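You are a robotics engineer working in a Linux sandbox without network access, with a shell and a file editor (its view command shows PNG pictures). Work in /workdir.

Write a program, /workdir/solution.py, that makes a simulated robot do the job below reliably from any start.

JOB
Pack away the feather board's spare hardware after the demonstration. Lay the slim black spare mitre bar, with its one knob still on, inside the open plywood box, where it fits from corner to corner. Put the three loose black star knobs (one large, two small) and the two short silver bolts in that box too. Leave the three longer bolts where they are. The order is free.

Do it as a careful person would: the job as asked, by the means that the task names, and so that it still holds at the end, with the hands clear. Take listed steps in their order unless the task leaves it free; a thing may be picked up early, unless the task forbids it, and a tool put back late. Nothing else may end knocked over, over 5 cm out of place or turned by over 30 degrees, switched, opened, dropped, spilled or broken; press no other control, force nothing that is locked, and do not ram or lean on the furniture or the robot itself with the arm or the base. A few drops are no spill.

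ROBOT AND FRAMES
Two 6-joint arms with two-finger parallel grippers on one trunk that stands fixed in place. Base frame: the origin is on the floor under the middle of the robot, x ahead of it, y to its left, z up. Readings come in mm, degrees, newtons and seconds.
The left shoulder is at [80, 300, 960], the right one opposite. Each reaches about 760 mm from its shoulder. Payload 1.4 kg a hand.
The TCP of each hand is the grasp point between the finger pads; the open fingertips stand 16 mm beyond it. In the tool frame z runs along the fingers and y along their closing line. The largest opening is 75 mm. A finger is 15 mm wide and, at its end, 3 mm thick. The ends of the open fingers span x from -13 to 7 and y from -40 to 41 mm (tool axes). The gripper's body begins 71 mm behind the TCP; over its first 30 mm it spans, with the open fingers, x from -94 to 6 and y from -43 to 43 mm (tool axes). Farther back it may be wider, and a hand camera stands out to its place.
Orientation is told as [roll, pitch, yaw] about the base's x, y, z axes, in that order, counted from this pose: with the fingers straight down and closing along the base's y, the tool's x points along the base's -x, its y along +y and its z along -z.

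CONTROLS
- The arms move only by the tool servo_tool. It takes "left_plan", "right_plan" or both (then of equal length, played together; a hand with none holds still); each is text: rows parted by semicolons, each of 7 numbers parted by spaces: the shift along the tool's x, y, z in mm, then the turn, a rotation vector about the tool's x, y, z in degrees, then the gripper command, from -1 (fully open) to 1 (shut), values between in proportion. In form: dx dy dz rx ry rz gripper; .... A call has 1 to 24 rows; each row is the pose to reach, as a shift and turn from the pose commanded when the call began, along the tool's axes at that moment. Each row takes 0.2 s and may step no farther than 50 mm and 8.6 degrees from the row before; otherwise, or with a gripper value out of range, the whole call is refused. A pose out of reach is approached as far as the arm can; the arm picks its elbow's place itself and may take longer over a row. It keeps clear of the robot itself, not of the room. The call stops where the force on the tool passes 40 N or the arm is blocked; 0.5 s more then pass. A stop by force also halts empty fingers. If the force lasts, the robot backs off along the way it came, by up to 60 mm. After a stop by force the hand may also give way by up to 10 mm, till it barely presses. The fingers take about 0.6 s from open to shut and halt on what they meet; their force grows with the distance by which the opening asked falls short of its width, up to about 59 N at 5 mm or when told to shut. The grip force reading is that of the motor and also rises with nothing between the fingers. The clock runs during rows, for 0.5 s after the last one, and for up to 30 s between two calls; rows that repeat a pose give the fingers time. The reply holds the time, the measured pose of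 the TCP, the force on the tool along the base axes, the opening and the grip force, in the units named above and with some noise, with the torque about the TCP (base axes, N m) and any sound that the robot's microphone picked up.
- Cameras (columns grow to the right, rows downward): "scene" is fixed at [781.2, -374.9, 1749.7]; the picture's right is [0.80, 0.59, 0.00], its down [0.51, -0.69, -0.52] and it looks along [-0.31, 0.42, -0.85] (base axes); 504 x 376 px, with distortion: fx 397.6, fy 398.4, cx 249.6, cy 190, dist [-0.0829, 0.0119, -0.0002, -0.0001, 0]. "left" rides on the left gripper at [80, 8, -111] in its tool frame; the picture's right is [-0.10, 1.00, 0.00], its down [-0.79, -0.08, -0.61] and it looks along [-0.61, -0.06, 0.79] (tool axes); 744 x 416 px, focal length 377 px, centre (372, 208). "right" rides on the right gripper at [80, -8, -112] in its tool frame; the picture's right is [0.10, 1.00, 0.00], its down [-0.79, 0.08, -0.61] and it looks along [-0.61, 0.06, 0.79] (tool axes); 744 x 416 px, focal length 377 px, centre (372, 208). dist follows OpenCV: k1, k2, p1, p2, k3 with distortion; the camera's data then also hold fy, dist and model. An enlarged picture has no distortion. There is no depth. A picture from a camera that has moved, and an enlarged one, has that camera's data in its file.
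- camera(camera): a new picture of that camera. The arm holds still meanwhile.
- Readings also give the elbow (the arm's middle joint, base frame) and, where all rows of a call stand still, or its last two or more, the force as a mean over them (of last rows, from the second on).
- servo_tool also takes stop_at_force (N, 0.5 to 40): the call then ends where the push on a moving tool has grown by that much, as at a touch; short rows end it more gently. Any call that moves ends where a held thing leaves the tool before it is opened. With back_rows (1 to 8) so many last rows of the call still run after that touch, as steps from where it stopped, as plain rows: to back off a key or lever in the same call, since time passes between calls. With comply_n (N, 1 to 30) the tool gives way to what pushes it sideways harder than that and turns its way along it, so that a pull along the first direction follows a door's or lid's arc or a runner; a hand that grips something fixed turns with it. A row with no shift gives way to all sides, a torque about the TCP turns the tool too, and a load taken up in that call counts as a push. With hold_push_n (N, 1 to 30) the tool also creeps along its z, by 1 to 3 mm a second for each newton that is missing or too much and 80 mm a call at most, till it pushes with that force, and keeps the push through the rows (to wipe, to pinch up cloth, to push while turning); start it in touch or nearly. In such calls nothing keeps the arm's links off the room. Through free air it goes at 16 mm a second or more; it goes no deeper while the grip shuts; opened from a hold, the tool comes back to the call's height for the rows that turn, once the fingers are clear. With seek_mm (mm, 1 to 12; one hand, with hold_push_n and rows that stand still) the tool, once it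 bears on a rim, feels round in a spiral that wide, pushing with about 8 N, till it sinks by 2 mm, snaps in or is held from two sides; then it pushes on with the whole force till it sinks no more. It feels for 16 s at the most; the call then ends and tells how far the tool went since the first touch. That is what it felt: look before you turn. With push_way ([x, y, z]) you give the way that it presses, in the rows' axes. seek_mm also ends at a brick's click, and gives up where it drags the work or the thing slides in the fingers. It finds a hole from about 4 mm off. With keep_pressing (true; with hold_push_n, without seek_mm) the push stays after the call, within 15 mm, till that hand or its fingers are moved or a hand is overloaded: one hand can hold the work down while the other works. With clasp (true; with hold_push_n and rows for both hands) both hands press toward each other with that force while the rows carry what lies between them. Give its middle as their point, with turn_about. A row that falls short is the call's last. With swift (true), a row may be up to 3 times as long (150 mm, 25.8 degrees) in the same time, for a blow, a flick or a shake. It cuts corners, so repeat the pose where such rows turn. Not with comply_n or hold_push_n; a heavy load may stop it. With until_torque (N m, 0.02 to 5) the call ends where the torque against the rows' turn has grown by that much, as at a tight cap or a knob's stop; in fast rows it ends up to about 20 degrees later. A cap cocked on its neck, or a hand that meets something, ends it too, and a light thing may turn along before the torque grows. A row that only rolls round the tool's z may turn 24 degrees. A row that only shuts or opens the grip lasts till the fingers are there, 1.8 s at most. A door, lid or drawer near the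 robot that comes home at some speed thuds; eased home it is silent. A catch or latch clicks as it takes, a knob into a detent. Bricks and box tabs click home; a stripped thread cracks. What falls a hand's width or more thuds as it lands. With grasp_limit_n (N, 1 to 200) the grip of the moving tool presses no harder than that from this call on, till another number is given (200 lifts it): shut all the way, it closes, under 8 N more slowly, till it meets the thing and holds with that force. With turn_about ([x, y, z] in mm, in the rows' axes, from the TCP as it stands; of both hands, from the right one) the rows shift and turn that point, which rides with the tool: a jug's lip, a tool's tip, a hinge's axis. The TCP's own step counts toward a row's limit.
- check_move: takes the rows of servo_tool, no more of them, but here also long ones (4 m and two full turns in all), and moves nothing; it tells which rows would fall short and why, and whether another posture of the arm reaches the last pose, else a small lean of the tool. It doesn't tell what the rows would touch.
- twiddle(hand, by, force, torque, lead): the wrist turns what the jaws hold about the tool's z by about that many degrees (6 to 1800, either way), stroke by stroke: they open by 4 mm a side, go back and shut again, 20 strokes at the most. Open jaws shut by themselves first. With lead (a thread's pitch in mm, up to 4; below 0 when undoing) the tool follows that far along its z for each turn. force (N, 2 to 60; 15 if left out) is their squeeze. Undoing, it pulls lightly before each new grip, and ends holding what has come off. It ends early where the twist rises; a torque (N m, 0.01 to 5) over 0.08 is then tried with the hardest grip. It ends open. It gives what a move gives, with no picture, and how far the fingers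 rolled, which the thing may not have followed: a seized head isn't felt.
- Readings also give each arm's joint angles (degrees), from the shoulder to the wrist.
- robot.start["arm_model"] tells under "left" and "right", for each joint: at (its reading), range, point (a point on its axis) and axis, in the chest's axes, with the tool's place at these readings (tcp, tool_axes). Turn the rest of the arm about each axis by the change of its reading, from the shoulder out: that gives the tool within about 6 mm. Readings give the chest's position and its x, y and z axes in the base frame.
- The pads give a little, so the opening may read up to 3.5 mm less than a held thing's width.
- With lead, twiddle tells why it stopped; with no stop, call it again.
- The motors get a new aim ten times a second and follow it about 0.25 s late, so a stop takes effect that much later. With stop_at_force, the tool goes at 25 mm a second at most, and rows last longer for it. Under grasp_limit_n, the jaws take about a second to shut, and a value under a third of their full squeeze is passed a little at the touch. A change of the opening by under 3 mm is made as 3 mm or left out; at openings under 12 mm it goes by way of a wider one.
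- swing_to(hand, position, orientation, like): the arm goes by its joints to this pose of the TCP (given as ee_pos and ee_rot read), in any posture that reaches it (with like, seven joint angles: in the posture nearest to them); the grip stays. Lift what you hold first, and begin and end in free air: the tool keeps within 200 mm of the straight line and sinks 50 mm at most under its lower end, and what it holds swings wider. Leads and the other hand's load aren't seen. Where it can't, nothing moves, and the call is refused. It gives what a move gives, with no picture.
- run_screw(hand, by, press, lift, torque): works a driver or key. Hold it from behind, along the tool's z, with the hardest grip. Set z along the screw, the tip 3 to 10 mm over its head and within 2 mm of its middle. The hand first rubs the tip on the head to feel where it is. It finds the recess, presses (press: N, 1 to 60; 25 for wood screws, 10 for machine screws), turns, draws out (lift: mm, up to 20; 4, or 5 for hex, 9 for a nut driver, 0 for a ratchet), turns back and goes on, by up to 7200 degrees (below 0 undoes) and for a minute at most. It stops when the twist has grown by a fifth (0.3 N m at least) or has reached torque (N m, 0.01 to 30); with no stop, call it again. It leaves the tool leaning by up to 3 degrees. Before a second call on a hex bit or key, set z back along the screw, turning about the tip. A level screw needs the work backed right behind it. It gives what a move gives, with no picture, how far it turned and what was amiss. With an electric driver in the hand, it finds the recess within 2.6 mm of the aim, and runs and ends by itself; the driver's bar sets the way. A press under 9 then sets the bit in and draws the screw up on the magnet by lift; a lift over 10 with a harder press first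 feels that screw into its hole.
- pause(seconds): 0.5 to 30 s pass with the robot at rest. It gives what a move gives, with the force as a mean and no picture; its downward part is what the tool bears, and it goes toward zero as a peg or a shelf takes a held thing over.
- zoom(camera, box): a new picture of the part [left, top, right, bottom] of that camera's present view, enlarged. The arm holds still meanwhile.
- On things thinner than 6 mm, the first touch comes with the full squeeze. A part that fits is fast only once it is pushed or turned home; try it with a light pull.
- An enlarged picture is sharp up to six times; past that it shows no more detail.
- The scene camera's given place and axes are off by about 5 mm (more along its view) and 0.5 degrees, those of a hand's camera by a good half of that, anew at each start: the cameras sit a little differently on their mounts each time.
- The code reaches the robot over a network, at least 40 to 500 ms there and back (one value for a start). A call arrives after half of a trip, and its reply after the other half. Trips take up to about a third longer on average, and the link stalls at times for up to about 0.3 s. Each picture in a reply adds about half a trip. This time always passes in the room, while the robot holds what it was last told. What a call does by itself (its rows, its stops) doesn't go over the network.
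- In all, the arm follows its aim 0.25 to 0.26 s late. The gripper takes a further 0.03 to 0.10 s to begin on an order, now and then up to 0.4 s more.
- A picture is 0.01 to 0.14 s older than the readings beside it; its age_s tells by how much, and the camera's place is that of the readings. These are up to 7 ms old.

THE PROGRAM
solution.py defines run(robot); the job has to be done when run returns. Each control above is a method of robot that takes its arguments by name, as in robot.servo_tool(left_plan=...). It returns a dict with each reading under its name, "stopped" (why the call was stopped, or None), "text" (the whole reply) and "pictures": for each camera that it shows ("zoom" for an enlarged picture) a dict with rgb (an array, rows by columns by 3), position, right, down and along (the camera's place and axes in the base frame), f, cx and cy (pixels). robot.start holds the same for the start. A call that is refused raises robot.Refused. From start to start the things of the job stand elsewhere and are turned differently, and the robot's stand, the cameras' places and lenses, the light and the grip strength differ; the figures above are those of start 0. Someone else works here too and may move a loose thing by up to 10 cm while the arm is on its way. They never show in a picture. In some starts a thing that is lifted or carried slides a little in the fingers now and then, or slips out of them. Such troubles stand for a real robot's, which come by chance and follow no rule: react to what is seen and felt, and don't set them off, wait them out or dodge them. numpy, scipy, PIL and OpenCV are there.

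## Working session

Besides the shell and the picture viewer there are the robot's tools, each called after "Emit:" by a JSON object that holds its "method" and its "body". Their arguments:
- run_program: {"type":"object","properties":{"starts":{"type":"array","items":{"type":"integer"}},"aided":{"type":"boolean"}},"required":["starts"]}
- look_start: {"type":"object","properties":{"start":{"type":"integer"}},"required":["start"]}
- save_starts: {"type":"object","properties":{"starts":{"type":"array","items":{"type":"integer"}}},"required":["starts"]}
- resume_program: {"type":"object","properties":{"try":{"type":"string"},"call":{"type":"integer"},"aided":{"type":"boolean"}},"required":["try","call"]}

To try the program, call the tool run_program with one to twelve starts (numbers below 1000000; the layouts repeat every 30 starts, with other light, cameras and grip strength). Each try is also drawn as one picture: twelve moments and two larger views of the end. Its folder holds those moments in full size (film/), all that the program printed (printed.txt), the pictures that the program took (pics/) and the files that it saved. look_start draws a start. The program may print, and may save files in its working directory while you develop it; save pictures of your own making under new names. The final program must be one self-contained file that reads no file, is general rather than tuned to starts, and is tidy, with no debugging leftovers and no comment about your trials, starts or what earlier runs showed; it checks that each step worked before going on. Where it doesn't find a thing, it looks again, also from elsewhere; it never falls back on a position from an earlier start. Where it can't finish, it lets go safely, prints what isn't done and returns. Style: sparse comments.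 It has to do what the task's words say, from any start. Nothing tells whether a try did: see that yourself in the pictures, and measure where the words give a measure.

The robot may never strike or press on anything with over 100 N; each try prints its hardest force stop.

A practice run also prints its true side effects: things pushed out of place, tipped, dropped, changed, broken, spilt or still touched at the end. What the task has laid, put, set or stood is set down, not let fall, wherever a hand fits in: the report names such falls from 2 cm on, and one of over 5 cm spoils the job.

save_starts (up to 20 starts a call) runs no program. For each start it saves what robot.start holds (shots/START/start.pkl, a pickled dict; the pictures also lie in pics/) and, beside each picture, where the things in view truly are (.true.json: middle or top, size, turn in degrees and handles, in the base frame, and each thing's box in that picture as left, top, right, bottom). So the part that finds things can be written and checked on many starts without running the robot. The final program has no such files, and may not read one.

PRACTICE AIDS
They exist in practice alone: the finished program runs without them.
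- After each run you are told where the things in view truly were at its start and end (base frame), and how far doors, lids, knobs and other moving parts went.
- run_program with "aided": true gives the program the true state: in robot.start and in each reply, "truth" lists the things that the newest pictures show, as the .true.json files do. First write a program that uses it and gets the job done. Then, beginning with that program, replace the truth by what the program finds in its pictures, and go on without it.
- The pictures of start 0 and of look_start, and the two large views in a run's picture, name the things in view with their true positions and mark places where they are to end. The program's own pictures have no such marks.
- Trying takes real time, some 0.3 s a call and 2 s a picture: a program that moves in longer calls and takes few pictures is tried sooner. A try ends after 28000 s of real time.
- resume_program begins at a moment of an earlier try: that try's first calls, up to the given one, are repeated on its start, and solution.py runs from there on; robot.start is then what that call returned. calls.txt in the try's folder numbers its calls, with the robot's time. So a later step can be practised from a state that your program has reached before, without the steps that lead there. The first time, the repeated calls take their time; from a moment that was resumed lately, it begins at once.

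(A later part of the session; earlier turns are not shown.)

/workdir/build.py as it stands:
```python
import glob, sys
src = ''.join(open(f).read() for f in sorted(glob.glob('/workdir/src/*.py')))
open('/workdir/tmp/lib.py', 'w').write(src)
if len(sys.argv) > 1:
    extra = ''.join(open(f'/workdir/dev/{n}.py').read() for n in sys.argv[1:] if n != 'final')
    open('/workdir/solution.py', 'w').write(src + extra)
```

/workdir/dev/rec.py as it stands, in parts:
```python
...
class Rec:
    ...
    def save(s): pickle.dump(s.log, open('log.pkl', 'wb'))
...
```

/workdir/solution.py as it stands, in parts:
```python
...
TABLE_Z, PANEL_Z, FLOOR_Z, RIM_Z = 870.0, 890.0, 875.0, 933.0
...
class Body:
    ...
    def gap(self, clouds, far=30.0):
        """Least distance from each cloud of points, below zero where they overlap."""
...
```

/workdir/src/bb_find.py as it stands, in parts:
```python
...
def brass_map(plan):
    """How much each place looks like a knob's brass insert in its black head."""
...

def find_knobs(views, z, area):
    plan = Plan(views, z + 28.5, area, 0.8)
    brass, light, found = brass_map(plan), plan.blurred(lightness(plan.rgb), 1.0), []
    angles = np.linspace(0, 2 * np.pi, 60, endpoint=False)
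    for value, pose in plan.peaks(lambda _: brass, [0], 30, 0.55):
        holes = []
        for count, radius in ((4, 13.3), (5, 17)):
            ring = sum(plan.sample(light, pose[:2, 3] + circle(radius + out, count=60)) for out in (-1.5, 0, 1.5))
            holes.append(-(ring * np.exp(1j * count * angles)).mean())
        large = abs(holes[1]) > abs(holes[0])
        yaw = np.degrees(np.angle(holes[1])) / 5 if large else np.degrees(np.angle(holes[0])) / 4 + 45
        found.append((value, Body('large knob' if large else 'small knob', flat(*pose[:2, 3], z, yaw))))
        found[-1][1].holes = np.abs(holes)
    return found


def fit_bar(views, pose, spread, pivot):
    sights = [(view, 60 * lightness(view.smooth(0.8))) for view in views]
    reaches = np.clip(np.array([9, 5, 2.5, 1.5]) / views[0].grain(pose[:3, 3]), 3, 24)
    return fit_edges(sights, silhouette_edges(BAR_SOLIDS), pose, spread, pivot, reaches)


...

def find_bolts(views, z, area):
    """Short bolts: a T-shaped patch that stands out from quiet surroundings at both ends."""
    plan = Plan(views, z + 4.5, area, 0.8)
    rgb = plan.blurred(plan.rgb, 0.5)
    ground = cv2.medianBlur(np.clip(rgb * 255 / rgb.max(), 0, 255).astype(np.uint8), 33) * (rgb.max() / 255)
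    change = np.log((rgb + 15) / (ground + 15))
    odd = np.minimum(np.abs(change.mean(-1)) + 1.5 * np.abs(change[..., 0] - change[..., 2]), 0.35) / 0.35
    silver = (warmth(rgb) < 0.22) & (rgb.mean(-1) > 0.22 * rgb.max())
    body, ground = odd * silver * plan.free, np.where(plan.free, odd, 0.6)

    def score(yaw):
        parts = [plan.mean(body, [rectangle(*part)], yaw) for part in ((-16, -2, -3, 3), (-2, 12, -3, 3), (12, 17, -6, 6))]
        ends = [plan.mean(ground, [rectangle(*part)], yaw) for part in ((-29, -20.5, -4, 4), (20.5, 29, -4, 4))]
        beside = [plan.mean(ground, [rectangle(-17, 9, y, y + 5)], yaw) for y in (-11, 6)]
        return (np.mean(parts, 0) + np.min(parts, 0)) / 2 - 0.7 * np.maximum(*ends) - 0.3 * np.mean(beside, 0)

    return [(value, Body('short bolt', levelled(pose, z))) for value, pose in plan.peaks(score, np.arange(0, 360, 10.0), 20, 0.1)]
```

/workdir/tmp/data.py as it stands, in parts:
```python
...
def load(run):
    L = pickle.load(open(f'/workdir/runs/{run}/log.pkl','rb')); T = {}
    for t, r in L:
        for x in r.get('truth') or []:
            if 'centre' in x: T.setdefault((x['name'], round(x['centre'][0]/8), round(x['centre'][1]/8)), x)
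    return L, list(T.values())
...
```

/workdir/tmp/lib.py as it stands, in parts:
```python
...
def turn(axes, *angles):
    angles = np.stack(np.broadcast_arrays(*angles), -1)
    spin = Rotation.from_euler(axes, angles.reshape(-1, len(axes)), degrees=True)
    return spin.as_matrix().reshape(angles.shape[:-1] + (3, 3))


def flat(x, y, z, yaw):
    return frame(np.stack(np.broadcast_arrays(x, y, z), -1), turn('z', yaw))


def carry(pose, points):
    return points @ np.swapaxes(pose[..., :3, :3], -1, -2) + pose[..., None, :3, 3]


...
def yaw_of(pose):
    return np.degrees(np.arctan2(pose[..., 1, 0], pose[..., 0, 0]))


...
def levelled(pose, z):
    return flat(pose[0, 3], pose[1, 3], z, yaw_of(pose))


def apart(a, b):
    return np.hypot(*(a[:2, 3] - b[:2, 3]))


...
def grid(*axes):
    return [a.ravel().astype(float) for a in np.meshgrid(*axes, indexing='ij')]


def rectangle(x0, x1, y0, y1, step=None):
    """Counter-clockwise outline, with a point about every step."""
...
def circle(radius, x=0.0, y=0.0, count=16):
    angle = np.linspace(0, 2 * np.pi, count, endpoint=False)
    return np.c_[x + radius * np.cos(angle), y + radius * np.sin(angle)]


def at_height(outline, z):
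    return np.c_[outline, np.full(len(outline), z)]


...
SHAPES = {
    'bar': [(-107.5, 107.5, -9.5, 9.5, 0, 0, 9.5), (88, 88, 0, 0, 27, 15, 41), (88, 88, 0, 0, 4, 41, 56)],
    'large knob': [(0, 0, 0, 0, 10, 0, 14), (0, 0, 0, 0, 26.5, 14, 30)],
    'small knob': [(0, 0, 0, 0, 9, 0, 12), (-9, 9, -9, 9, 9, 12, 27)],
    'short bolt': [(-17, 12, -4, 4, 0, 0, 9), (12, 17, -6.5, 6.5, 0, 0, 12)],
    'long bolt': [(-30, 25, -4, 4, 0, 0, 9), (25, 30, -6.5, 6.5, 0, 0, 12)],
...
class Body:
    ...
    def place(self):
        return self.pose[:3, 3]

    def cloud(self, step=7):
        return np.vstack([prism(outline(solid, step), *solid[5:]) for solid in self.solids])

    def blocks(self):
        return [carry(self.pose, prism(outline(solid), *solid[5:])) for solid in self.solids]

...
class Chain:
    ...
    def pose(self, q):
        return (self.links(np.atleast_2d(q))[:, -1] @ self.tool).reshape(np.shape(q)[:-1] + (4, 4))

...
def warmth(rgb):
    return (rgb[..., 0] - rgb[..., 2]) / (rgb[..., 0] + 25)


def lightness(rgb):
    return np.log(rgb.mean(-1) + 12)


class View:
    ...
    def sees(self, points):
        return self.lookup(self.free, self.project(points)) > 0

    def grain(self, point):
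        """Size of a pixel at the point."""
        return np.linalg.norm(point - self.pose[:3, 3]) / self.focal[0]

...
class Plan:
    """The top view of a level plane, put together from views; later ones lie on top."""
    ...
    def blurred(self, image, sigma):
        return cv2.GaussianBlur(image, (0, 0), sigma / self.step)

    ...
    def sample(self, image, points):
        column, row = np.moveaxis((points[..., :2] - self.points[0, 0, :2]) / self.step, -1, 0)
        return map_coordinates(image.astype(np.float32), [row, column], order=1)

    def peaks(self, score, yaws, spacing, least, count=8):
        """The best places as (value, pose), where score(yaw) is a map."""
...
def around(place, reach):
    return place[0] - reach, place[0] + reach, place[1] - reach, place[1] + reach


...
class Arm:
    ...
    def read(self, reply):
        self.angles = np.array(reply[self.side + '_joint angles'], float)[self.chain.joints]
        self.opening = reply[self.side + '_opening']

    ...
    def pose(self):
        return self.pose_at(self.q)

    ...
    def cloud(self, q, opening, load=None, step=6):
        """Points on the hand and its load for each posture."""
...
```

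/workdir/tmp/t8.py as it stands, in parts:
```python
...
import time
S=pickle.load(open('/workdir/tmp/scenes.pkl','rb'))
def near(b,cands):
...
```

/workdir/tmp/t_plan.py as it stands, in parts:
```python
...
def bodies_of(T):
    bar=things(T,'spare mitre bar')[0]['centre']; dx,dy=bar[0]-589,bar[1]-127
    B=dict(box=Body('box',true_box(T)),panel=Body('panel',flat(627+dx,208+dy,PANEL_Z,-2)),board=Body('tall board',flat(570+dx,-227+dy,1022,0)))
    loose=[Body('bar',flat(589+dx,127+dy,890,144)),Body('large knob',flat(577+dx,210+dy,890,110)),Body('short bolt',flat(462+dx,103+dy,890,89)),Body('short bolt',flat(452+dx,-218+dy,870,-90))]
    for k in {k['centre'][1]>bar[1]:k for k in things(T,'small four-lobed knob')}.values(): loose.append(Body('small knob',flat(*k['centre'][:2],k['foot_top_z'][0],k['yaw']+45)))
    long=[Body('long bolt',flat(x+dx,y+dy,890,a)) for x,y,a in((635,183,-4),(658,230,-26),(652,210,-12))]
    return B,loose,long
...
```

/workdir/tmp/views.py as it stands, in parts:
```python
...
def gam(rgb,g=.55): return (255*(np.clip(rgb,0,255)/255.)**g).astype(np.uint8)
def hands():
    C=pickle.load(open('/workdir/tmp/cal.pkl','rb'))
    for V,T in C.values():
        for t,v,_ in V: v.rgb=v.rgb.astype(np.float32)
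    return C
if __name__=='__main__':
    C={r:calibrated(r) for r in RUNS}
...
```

View /workdir/tmp/a.png

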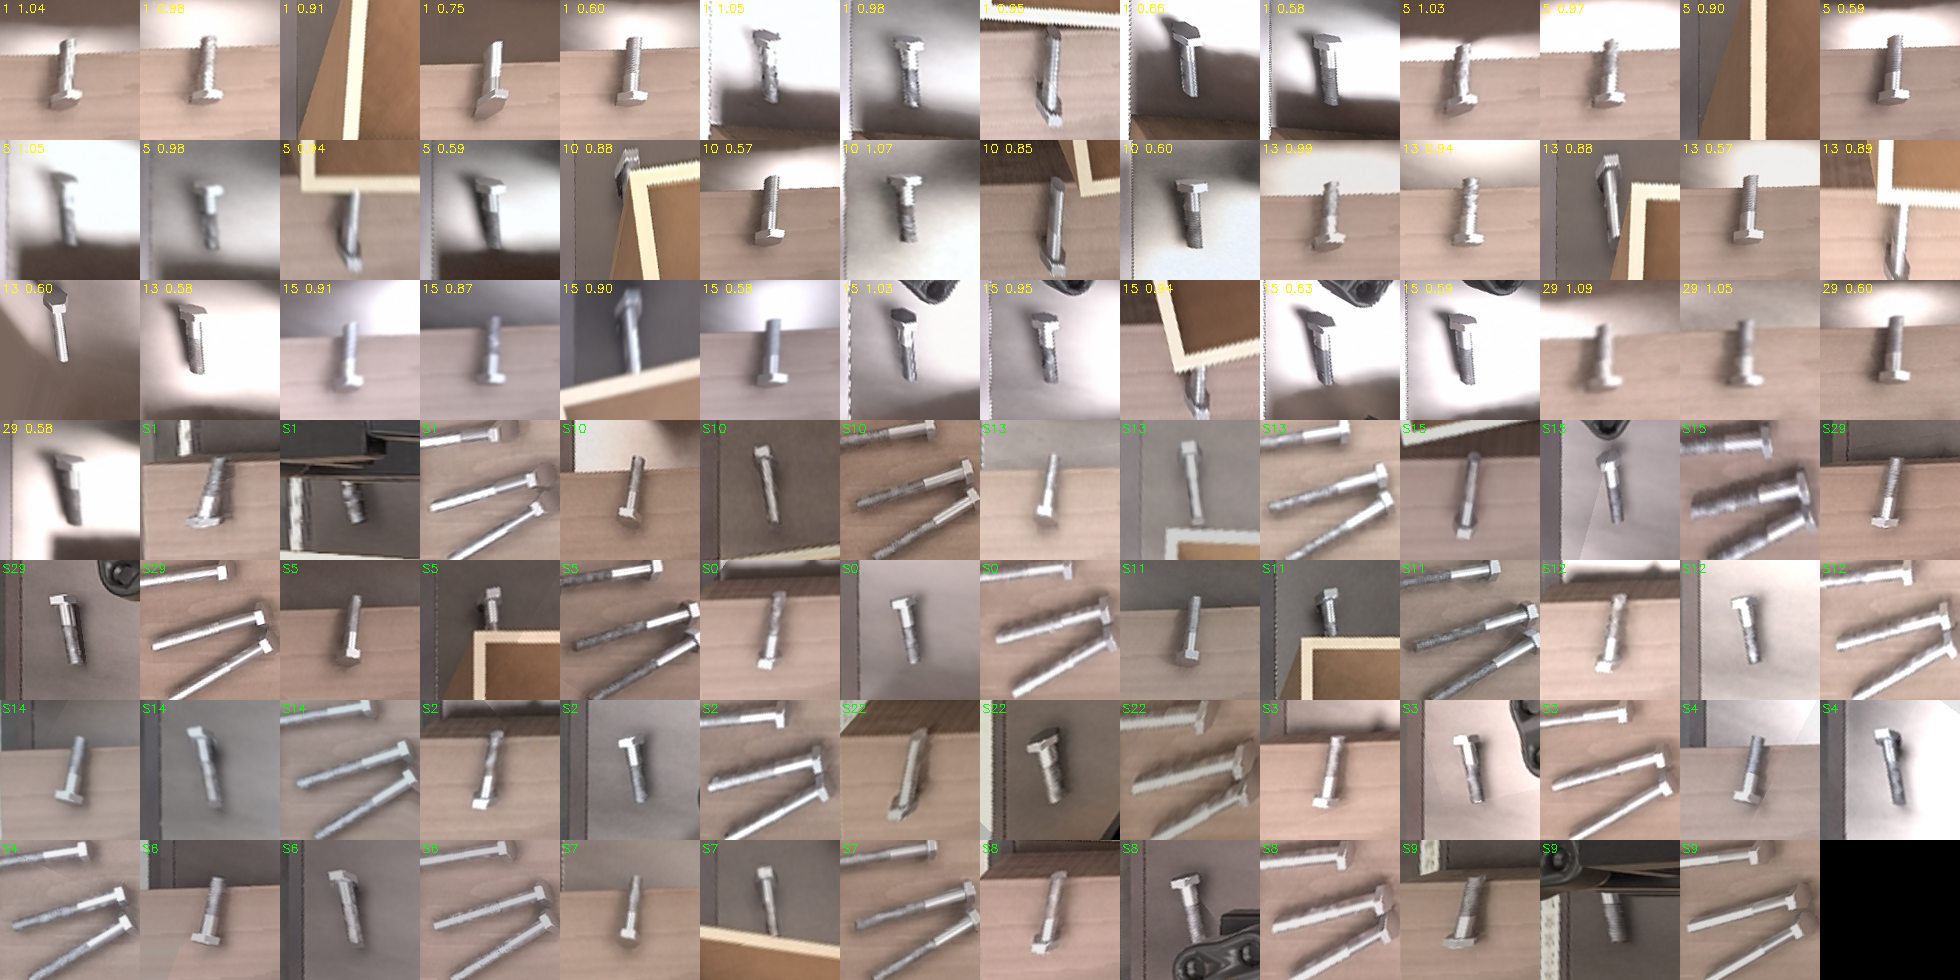

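```bash
cd /workdir/tmp && cat > t10.py <<'EOF'
from views import *
from t_plan import bodies_of
C=hands(); ims=[]
for run,(V,T) in C.items():
    B,loose,long=bodies_of(T)
    for t,v,p in V:
        for b in loose:
            if 'knob' in b.kind and v.sees(carry(b.pose,b.cloud())).all() and v.grain(b.place)<.8:
                pl=Plan([v],b.place[2]+b.height,around(b.place,35),.5)
                im=gam(pl.rgb,.7); cv2.putText(im,f'{run[9:]} {v.grain(b.place):.2f}',(2,12),0,.4,(255,255,0)); ims.append(im)
S=pickle.load(open('scenes.pkl','rb'))
for n,wide,tiles,T in S:
    B,loose,long=bodies_of(T)
    for b in loose:
        if 'knob' in b.kind:
            pl=Plan([wide]+tiles,b.place[2]+b.height,around(b.place,35),.5)
            im=gam(pl.rgb,.7); cv2.putText(im,f'S{n}',(2,12),0,.4,(0,255,0))
            R=(lambda a:(24+2.6*np.cos(5*a)) if b.kind[0]=='l' else (19.5-2.4*np.cos(4*a)))
            for a in np.radians(np.arange(0,360,12)):
                q=b.pose[:2,:2]@(R(a)*np.array([np.cos(a),np.sin(a)]))*2+70; im[int(round(q[1])),int(round(q[0]))]=(255,0,0)
            ims.append(im)
print(len(ims)); save(ims,14)
EOF
python3 t10.py
```

```text
83
```

View /workdir/tmp/a.png

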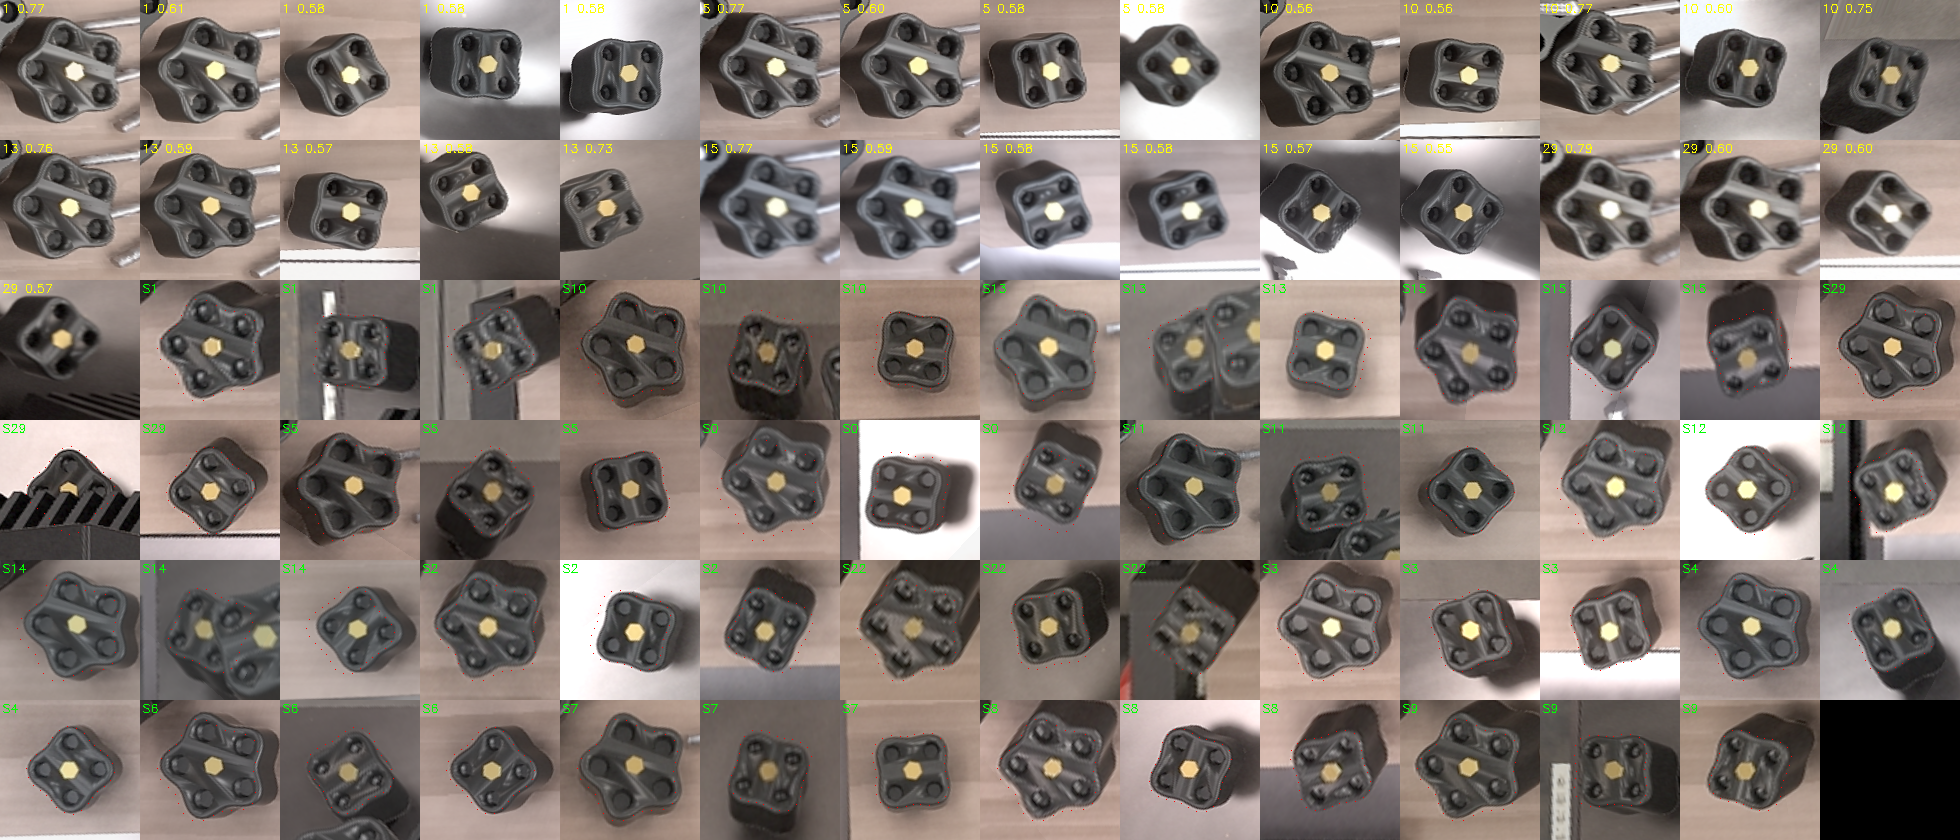

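```bash
cd /workdir && python3 - <<'EOF'
import re
s=open('src/bb_find.py').read()
a=s.index('def find_knobs'); b=s.index('def fit_bar')
s=s[:a]+'''def knob_edges(kind):
    """Pairs of points just within and without a knob's outline and the holes in its lobes."""
    count, mean, swell, ring, first = (5, 24, 2.6, 17, 0) if kind == 'large knob' else (4, 19.2, -2.3, 13.3, 45)
    radius = mean + swell * np.cos(count * np.linspace(0, 2 * np.pi, 60, endpoint=False))
    holes = circle(ring, count=count) @ turn('z', first)[:2, :2].T
    return [at_height(np.vstack([circle(radius + out, count=60)] + [circle(4.6 + out, *at, 10) for at in holes]), 0)
            for out in (-1.2, 1.2)]


def find_knobs(views, z, area):
    plan = Plan(views, z + 28.5, area, 0.8)
    brass, light, found = brass_map(plan), lightness(plan.rgb), []
    for value, spot in plan.peaks(lambda _: brass, [0], 30, 0.55):
        poses, rated = flat(*spot[:2, 3], z, np.arange(0, 90, 2.0)), []
        for kind in ('large knob', 'small knob'):
            within, without = (plan.sample(light, carry(poses, points)) for points in knob_edges(kind))
            step = without - within
            match = np.minimum(np.abs(step), 0.3).mean(1) + 0.5 * np.clip(step, -0.3, 0.3).mean(1)
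            rated.append((match.max(), Body(kind, poses[match.argmax()])))
        found.append((value, max(rated, key=lambda pair: pair[0])[1]))
        found[-1][1].holes = [r[0] for r in rated]
    return found


'''+s[b:]
a=s.index('def find_bolts')
s=s[:a]+'''def bolt_score(plan, half):
    """For each yaw a map: edges along a shank of this half length, and none beside or beyond it."""
    colours = np.log(plan.blurred(plan.rgb, 0.6) + 20)
    light, tint = colours.mean(-1), 2.5 * (colours[..., 0] - colours[..., 2])
    slopes = np.array([np.gradient(image, plan.step) for image in (light, tint)])
    silver = plan.free * (warmth(plan.rgb) < 0.3)

    def score(yaw):
        x, y = turn('z', yaw)[:2, 0]
        across, along = (np.tanh(np.hypot(*(slopes[:, 1] * a + slopes[:, 0] * b)) / 0.09) for a, b in ((-y, x), (x, y)))
        own, other = across * silver, np.where(plan.free, across, 0.3)
        cuts = np.linspace(-half + 1, half - 5, 4)
        shank = [plan.mean(own, [rectangle(a, b, -4.2, 4.2)], yaw) for a, b in zip(cuts, cuts[1:])]
        head = [plan.mean(np.maximum(across, along) * silver, [rectangle(half - 6, half, *side)], yaw) for side in ((3, 7), (-7, -3))]
        ends = [plan.mean(other, [rectangle(a, a + 9, -5, 5)], yaw) for a in (-half - 13, half + 4)]
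        beside = [plan.mean(other, [rectangle(-half, half - 9, b, b + 5)], yaw) for b in (-12.5, 7.5)]
        return (0.4 * (np.min(shank, 0) + np.mean(shank, 0)) + 0.3 * np.minimum(*head)
                - 0.7 * np.maximum(*ends) - 0.4 * np.mean(beside, 0))

    return score


def find_bolts(views, z, area, kind='short bolt'):
    half, found = SHAPES[kind][1][1], []
    plan = Plan(views, z + 4.5, area, 1.0)
    for _, rough in plan.peaks(bolt_score(plan, half), np.arange(0, 360, 15.0), 14, 0.2, 5):
        near = Plan(views, z + 4.5, around(rough[:3, 3], half + 24), 0.6)
        score, close = bolt_score(near, half), np.linalg.norm(near.points - rough[:3, 3], axis=-1) < 7
        yaws = yaw_of(rough) + np.add(*grid(np.arange(-15, 16, 3), (0, 180)))
        for value, pose in near.peaks(lambda yaw: score(yaw) * close, yaws, 14, 0.25, 1):
            found.append((value, Body(kind, levelled(pose, z))))
    return found


'''
open('src/bb_find.py','w').write(s)
EOF
python3 build.py && cd tmp && sed -i 's/462+dx,103+dy,890,89/462+dx,103+dy,890,97/; s/-218+dy,870,-90/-218+dy,870,-99/' t_plan.py && sed -i 's/for x,y,a in((635,183,-4),(658,230,-26),(652,210,-12))/for x,y,a in((635,183,-8),(658,230,-30),(652,210,-15))/' t_plan.py && python3 t8.py
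```

```text
1 bars [0.96] K: 0.81s(0.17,0.25)-1 0.94l(0.33,0.24)-2 0.74s(0.15,0.26)0 B: 0.66ok[ 1. -2.]2 0.58F[151. 137.] 0.55F[139. 120.] 0.54F[-125.  561.] 0.46F[-135.  547.] 3 9
10 bars [0.99] K: 0.79s(0.17,0.32)-1 1.17s(0.19,0.38)2 1.16l(0.26,0.20)4 B: 0.65ok[-1. -2.]-0 0.63ok[ 1. -2.]2 0.50F[-100.  286.] 0.48F[110. 437.] 0.44F[-120.  321.] 3 9
13 bars [0.97] K: 1.16s(0.17,0.37)1 1.08l(0.27,0.19)2 B: 0.65ok[-1. -1.]2 0.58ok[ 1. -4.]3 0.55F[107. 439.] 0.43F[ 75. 413.] 0.41F[-123.  320.] 3 9
15 bars [0.96] K: 1.20s(0.17,0.32)1 0.63s(0.15,0.29)1 0.61l(0.37,0.23)0 B: 0.65ok[-0.  1.]2 0.60F[109. 440.] 0.59ok[ 2. -0.]-0 0.50F[ 77. 411.] 0.40F[-121.  314.] 3 9
29 bars [0.96] K: 0.71s(0.17,0.24)15 1.12l(0.27,0.20)-2 1.09s(0.17,0.34)0 B: 0.74ok[1. 1.]-3 0.73ok[ 0. -1.]2 0.56F[-95. 316.] 0.48F[ 74. 409.] 0.46F[-124.  317.] 3 10
5 bars [1.0] K: 0.92s(0.17,0.31)-2 1.24l(0.31,0.24)0 1.15s(0.17,0.39)0 B: 0.62ok[ 2. -2.]-4 0.59F[147. 122.] 0.57F[143. 138.] 0.56F[145. 159.] 4 10
0 bars [0.97] K: 1.19s(0.17,0.30)5 0.78l(0.32,0.22)-2 0.77s(0.16,0.33)-2 B: 0.75ok[2. 0.]6 0.71F[ -88. -102.] 0.68ok[ 1. -1.]-1 0.51F[111. 433.] 0.33F[-137.  551.] 3 10
11 bars [1.0] K: 0.71s(0.17,0.30)0 1.17s(0.19,0.36)6 1.05l(0.32,0.24)2 B: 0.65ok[ 1. -2.]-1 0.54F[106. 441.] 0.48F[146. 121.] 0.42F[142. 136.] 3 9
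12 bars [0.97] K: 1.22s(0.21,0.32)-1 1.18s(0.19,0.28)0 1.07l(0.28,0.22)-4 B: 0.78ok[2. 0.]6 0.68F[   2. -100.] 0.62ok[ 5. -2.]173 0.56F[  3. -79.] 0.47F[-129.  311.] 3 9
14 bars [0.99] K: 1.08l(0.23,0.18)-6 1.00s(0.17,0.32)-1 B: 0.73ok[ 2. -1.]5 0.65ok[-1. -0.]-0 0.56F[-131. -133.] 0.54F[ 65. 274.] 0.44F[-122.  320.] 3 9
2 bars [0.98] K: 1.35s(0.18,0.34)0 1.06s(0.14,0.35)2 1.00l(0.28,0.21)0 B: 0.74ok[ 5. -0.]9 0.61ok[-1. -1.]2 0.53F[  44. -124.] 0.51F[106. 437.] 0.47F[ 90. 435.] 3 9
22 bars [0.96] K: 1.07s(0.16,0.36)0 0.63s(0.12,0.23)-1 0.58l(0.32,0.24)2 B: 0.68ok[-1.  1.]-6 0.59ok[0. 1.]2 0.56F[-108.  343.] 0.53F[106. 440.] 0.51F[-134.  555.] 3 8
3 bars [0.95] K: 1.34s(0.18,0.32)3 1.18s(0.19,0.33)0 1.18l(0.25,0.23)-2 B: 0.79ok[4. 1.]-6 0.74ok[ 1. -1.]2 0.69F[ -73. -148.] 0.59F[ -64. -167.] 3 9
4 bars [0.99] K: 1.22s(0.14,0.35)0 1.20l(0.23,0.20)10 1.17s(0.19,0.32)4 B: 0.74ok[ 3. -1.]-0 0.71ok[ 1. -1.]8 0.52F[ 92. 435.] 0.46F[-94. 319.] 0.39F[-141.  552.] 3 9
6 bars [0.99] K: 0.81s(0.13,0.28)0 1.04s(0.19,0.31)0 0.97l(0.24,0.20)8 B: 0.71ok[0. 0.]-0 0.71ok[1. 0.]2 0.53F[ 98. 246.] 0.49F[103. 442.] 0.49F[ 87. 260.] 3 9
7 bars [0.95] K: 0.82s(0.14,0.29)1 1.14s(0.18,0.37)-1 0.98l(0.27,0.19)-6 B: 0.68ok[ 1. -0.]2 0.50F[110. 438.] 0.49ok[-1. -7.]-0 0.45F[ 97. 433.] 0.42F[ 78. 405.] 3 9
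8 bars [0.97] K: 1.15s(0.17,0.32)-1 0.81s(0.14,0.26)-3 0.79l(0.31,0.23)-2 B: 0.66F[  27. -124.] 0.66F[  35. -106.] 0.64ok[ 1. -1.]2 0.54F[105. 275.] 0.44F[-136.  556.] 3 9
9 bars [0.95] K: 0.81s(0.17,0.30)1 0.96l(0.33,0.23)-2 0.85s(0.16,0.32)1 B: 0.65ok[-0. -2.]5 0.52F[123. 238.] 0.51F[142.  85.] 0.46F[120. 291.] 0.43F[-116.  314.] 3 9
```

```bash
cd /workdir/tmp && cat > t11.py <<'EOF'
from views import *
from t_plan import bodies_of
import sys
from multiprocessing import Pool
def near(b,cands):
    c=min(cands,key=lambda c:apart(c.pose,b.pose)); return c if apart(c.pose,b.pose)<12 else None
def sets():
    for n,wide,tiles,T in pickle.load(open('scenes.pkl','rb')): yield f'S{n}',[wide]+tiles,T
    for run,(V,T) in hands().items():
        for t,v,p in V:
            if 'survey' in t or 'bolt' in t: yield f'{run[9:]}{t[0]}{t.split(":")[1][:2]}',[v],T
def one(a):
    name,V,T=a; out=[]
    B,loose,long=bodies_of(T); box=B['box']; k=B['board'].place
    hide=[np.vstack(box.blocks())]+B['board'].blocks()+sum((b.blocks() for b in loose if 'bolt' not in b.kind),[])
    V=[v.without(hide,4) for v in V]
    area=(k[0]-140,k[0]+160,k[1]-190,k[1]+570)
    if len(V)==1: area=area[:2]+((k[1]+250,area[3]) if 'l' in name[:3] else (area[2],k[1]+200))
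    on=lambda b:(B['panel'].gap(b.place[None,None]*[1,1,0]+[0,0,880.])[0]<5)==(b.place[2]>880)
    for v,b in [(v,b) for z in(TABLE_Z,PANEL_Z) for v,b in find_bolts(V,z,area) if on(b)]:
        c=near(b,loose); pl=Plan(V,b.place[2]+4.5,around(b.place,35),.5); im=gam(pl.rgb,.8); im[~pl.free]//=2
        for p in carry(b.pose,np.array([[-20,0,0],[20,6,0],[20,-6,0.]])): cv2.circle(im,tuple(np.rint((p-b.place)[:2]*2+70).astype(int)),1,(255,0,0),-1)
        cv2.putText(im,f'{name} {v:.2f}',(2,12),0,.45,(0,255,0) if c else (255,255,0)); out.append((v,c is not None,im))
    return out
if __name__=='__main__':
    R=sum((one(a) for a in sets()),[])
    good=sorted([r for r in R if r[1]],key=lambda r:r[0]); bad=sorted([r for r in R if not r[1]],key=lambda r:-r[0])
    print(len(good),[round(r[0],2) for r in good]); print([round(r[0],2) for r in bad[:40]])
    save([r[2] for r in good[:28]+bad[:56]],14)
EOF
time python3 t11.py
```

```text
69 [0.42, 0.42, 0.44, 0.47, 0.48, 0.51, 0.55, 0.57, 0.58, 0.58, 0.59, 0.59, 0.6, 0.61, 0.61, 0.61, 0.62, 0.62, 0.63, 0.64, 0.64, 0.65, 0.65, 0.65, 0.65, 0.65, 0.65, 0.65, 0.65, 0.65, 0.65, 0.66, 0.66, 0.68, 0.68, 0.68, 0.68, 0.68, 0.68, 0.69, 0.69, 0.69, 0.69, 0.7, 0.7, 0.7, 0.7, 0.71, 0.71, 0.71, 0.71, 0.71, 0.71, 0.72, 0.72, 0.73, 0.73, 0.73, 0.74, 0.74, 0.74, 0.74, 0.74, 0.74, 0.75, 0.76, 0.78, 0.79, 0.79]
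[0.72, 0.7, 0.69, 0.67, 0.67, 0.66, 0.66, 0.66, 0.66, 0.65, 0.64, 0.64, 0.64, 0.64, 0.63, 0.62, 0.62, 0.61, 0.61, 0.6, 0.6, 0.6, 0.6, 0.6, 0.6, 0.6, 0.6, 0.6, 0.59, 0.59, 0.59, 0.59, 0.59, 0.59, 0.59, 0.58, 0.58, 0.57, 0.57, 0.57]
real	7m44.261s
user	7m40.549s
sys	0m3.500s
```

View /workdir/tmp/a.png

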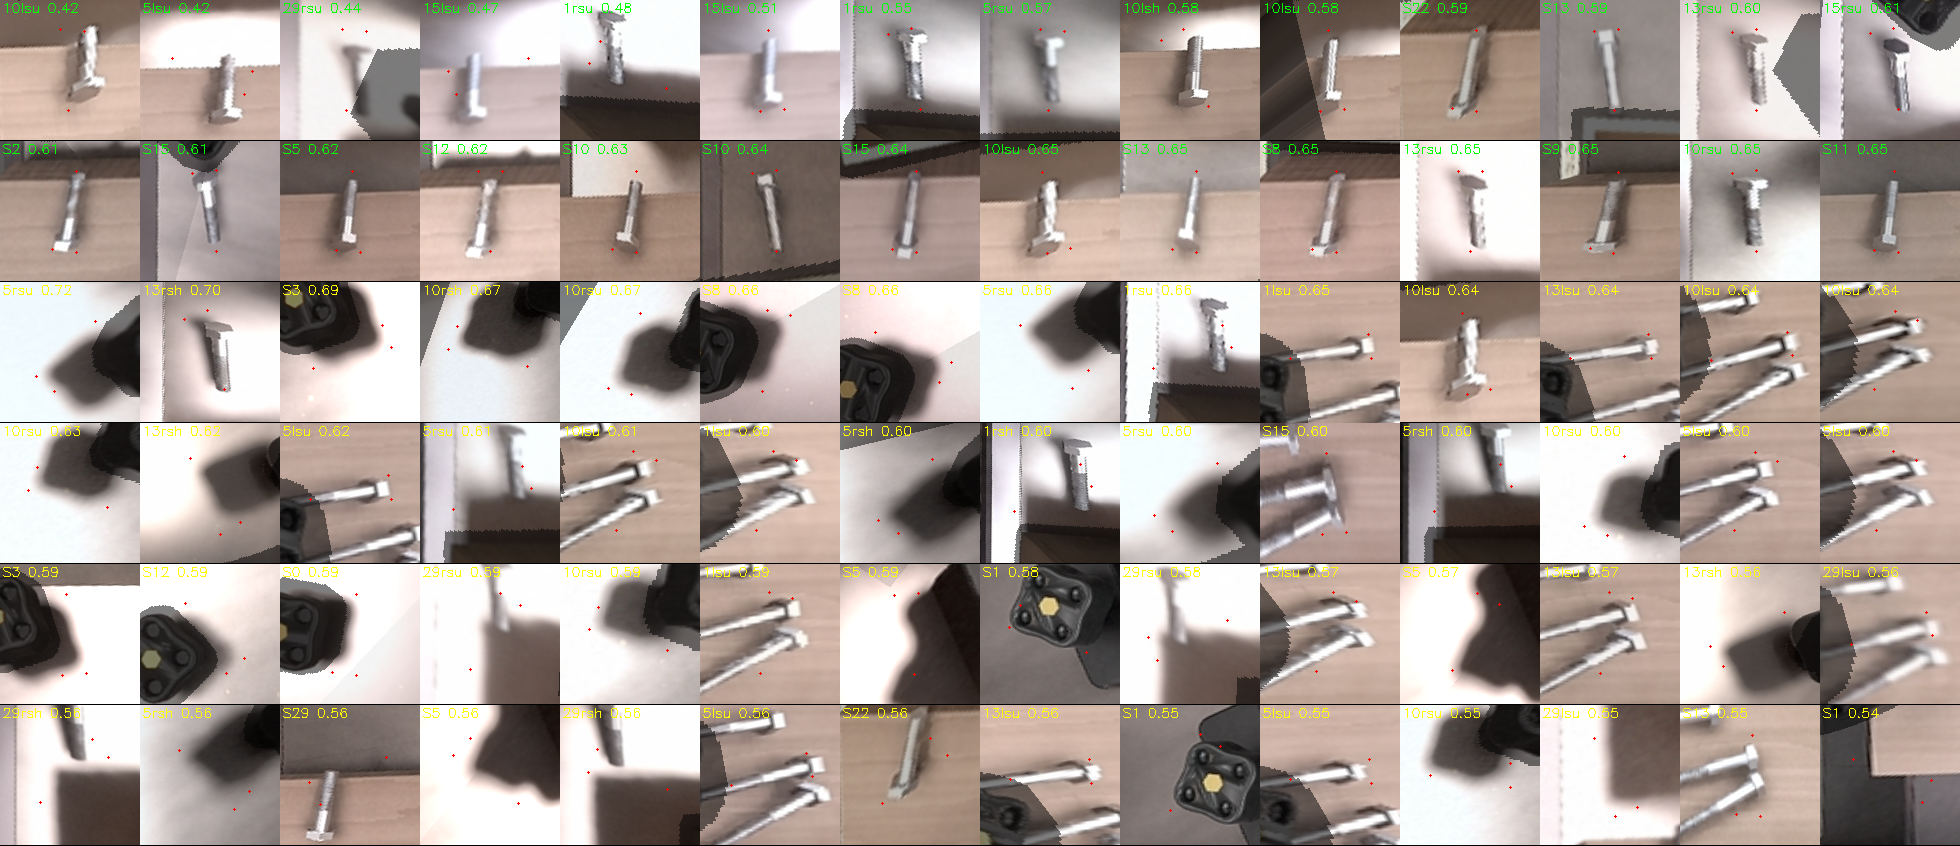

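```bash
cd /workdir && python3 - <<'EOF'
s=open('src/bb_find.py').read()
a=s.index('def bolt_score')
s=s[:a]+'''def bolt_score(plan, half):
    """For each yaw a map: a narrow ridge of this half length with a head, and none beyond its ends."""
    colours = np.log(plan.blurred(plan.rgb, 0.6) + 20)
    light, tint = colours.mean(-1), 2 * (colours[..., 0] - colours[..., 2])
    slopes = np.array([np.gradient(image, plan.step) for image in (light, tint)]) / 0.07
    silver = plan.free & (warmth(plan.rgb) < 0.3) & (plan.blurred(plan.rgb.mean(-1), 3) > 50)
    piece, narrow = [rectangle(-4, 4, -5, 5)], [rectangle(-3, 3, -2, 2)]

    def score(yaw):
        spin = turn('z', yaw)[:2, :2].astype(np.float32)

        def at(image, x, y=0):
            return np.roll(image, np.rint(spin @ [-x, -y] / plan.step).astype(int), (1, 0))

        along, across = (np.tanh(slopes[:, 1] * x + slopes[:, 0] * y) for x, y in spin.T)
        ridge = 2.5 * np.minimum(*(plan.mean((sign * across).max(0).clip(0) * silver, piece, yaw) for sign in (1, -1)))
        beyond = np.maximum(ridge, 0.6 * plan.mean(~plan.free, piece, yaw))
        busy = plan.mean(np.maximum(np.abs(along), np.abs(across)).max(0) * silver, narrow, yaw)
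        shank = [at(ridge, x) for x in np.linspace(5 - half, half - 8, int(half / 5))]
        return (0.4 * (np.min(shank, 0) + np.mean(shank, 0)) + 0.3 * np.minimum(at(busy, half - 3, 5), at(busy, half - 3, -5))
                - 0.7 * np.maximum(at(beyond, half + 7), at(beyond, -half - 7))
                - 0.08 * sum(at(busy, x, y) for x in (5 - half, -2) for y in (-8.5, 8.5)))

    return score


def find_bolts(views, z, area, kind='short bolt'):
    half, found = SHAPES[kind][1][1], []
    plan = Plan(views, z + 4.5, np.add(area, (-30, 30, -30, 30)), 1.0)
    score, within = bolt_score(plan, half), np.pad(np.ones(np.subtract(plan.free.shape, 60)), 30)
    for _, rough in plan.peaks(lambda yaw: score(yaw) * within, np.arange(0, 360, 12.0), 14, 0.2, 5):
        near = Plan(views, z + 4.5, around(rough[:3, 3], half + 22), 0.6)
        finer, close = bolt_score(near, half), np.linalg.norm(near.points - rough[:3, 3], axis=-1) < 7
        yaws = yaw_of(rough) + np.add(*grid(np.arange(-12, 13, 3), (0, 180)))
        for value, pose in near.peaks(lambda yaw: finer(yaw) * close, yaws, 14, 0.2, 1):
            found.append((value, Body(kind, levelled(pose, z))))
    return found


'''
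open('src/bb_find.py','w').write(s)
EOF
python3 build.py && cd tmp && time python3 t11.py
```

```text
73 [0.62, 0.67, 0.68, 0.71, 0.75, 0.77, 0.78, 0.79, 0.79, 0.82, 0.83, 0.85, 0.86, 0.88, 0.89, 0.91, 0.92, 0.93, 0.94, 0.96, 0.98, 0.99, 0.99, 0.99, 1.0, 1.0, 1.0, 1.02, 1.02, 1.03, 1.03, 1.05, 1.06, 1.06, 1.08, 1.08, 1.09, 1.09, 1.1, 1.11, 1.11, 1.12, 1.13, 1.14, 1.15, 1.16, 1.16, 1.17, 1.17, 1.17, 1.17, 1.18, 1.18, 1.2, 1.21, 1.21, 1.22, 1.22, 1.22, 1.23, 1.24, 1.28, 1.28, 1.28, 1.29, 1.29, 1.29, 1.3, 1.3, 1.33, 1.33, 1.33, 1.38]
[1.28, 1.27, 1.14, 1.14, 1.13, 1.12, 1.12, 1.1, 1.09, 1.09, 1.08, 1.08, 1.08, 1.08, 1.07, 1.06, 1.05, 1.05, 1.05, 1.04, 1.04, 1.04, 1.01, 1.01, 1.01, 1.0, 1.0, 0.99, 0.99, 0.99, 0.99, 0.98, 0.98, 0.98, 0.97, 0.97, 0.97, 0.96, 0.95, 0.95]
real	2m54.391s
user	2m51.073s
sys	0m3.657s
```

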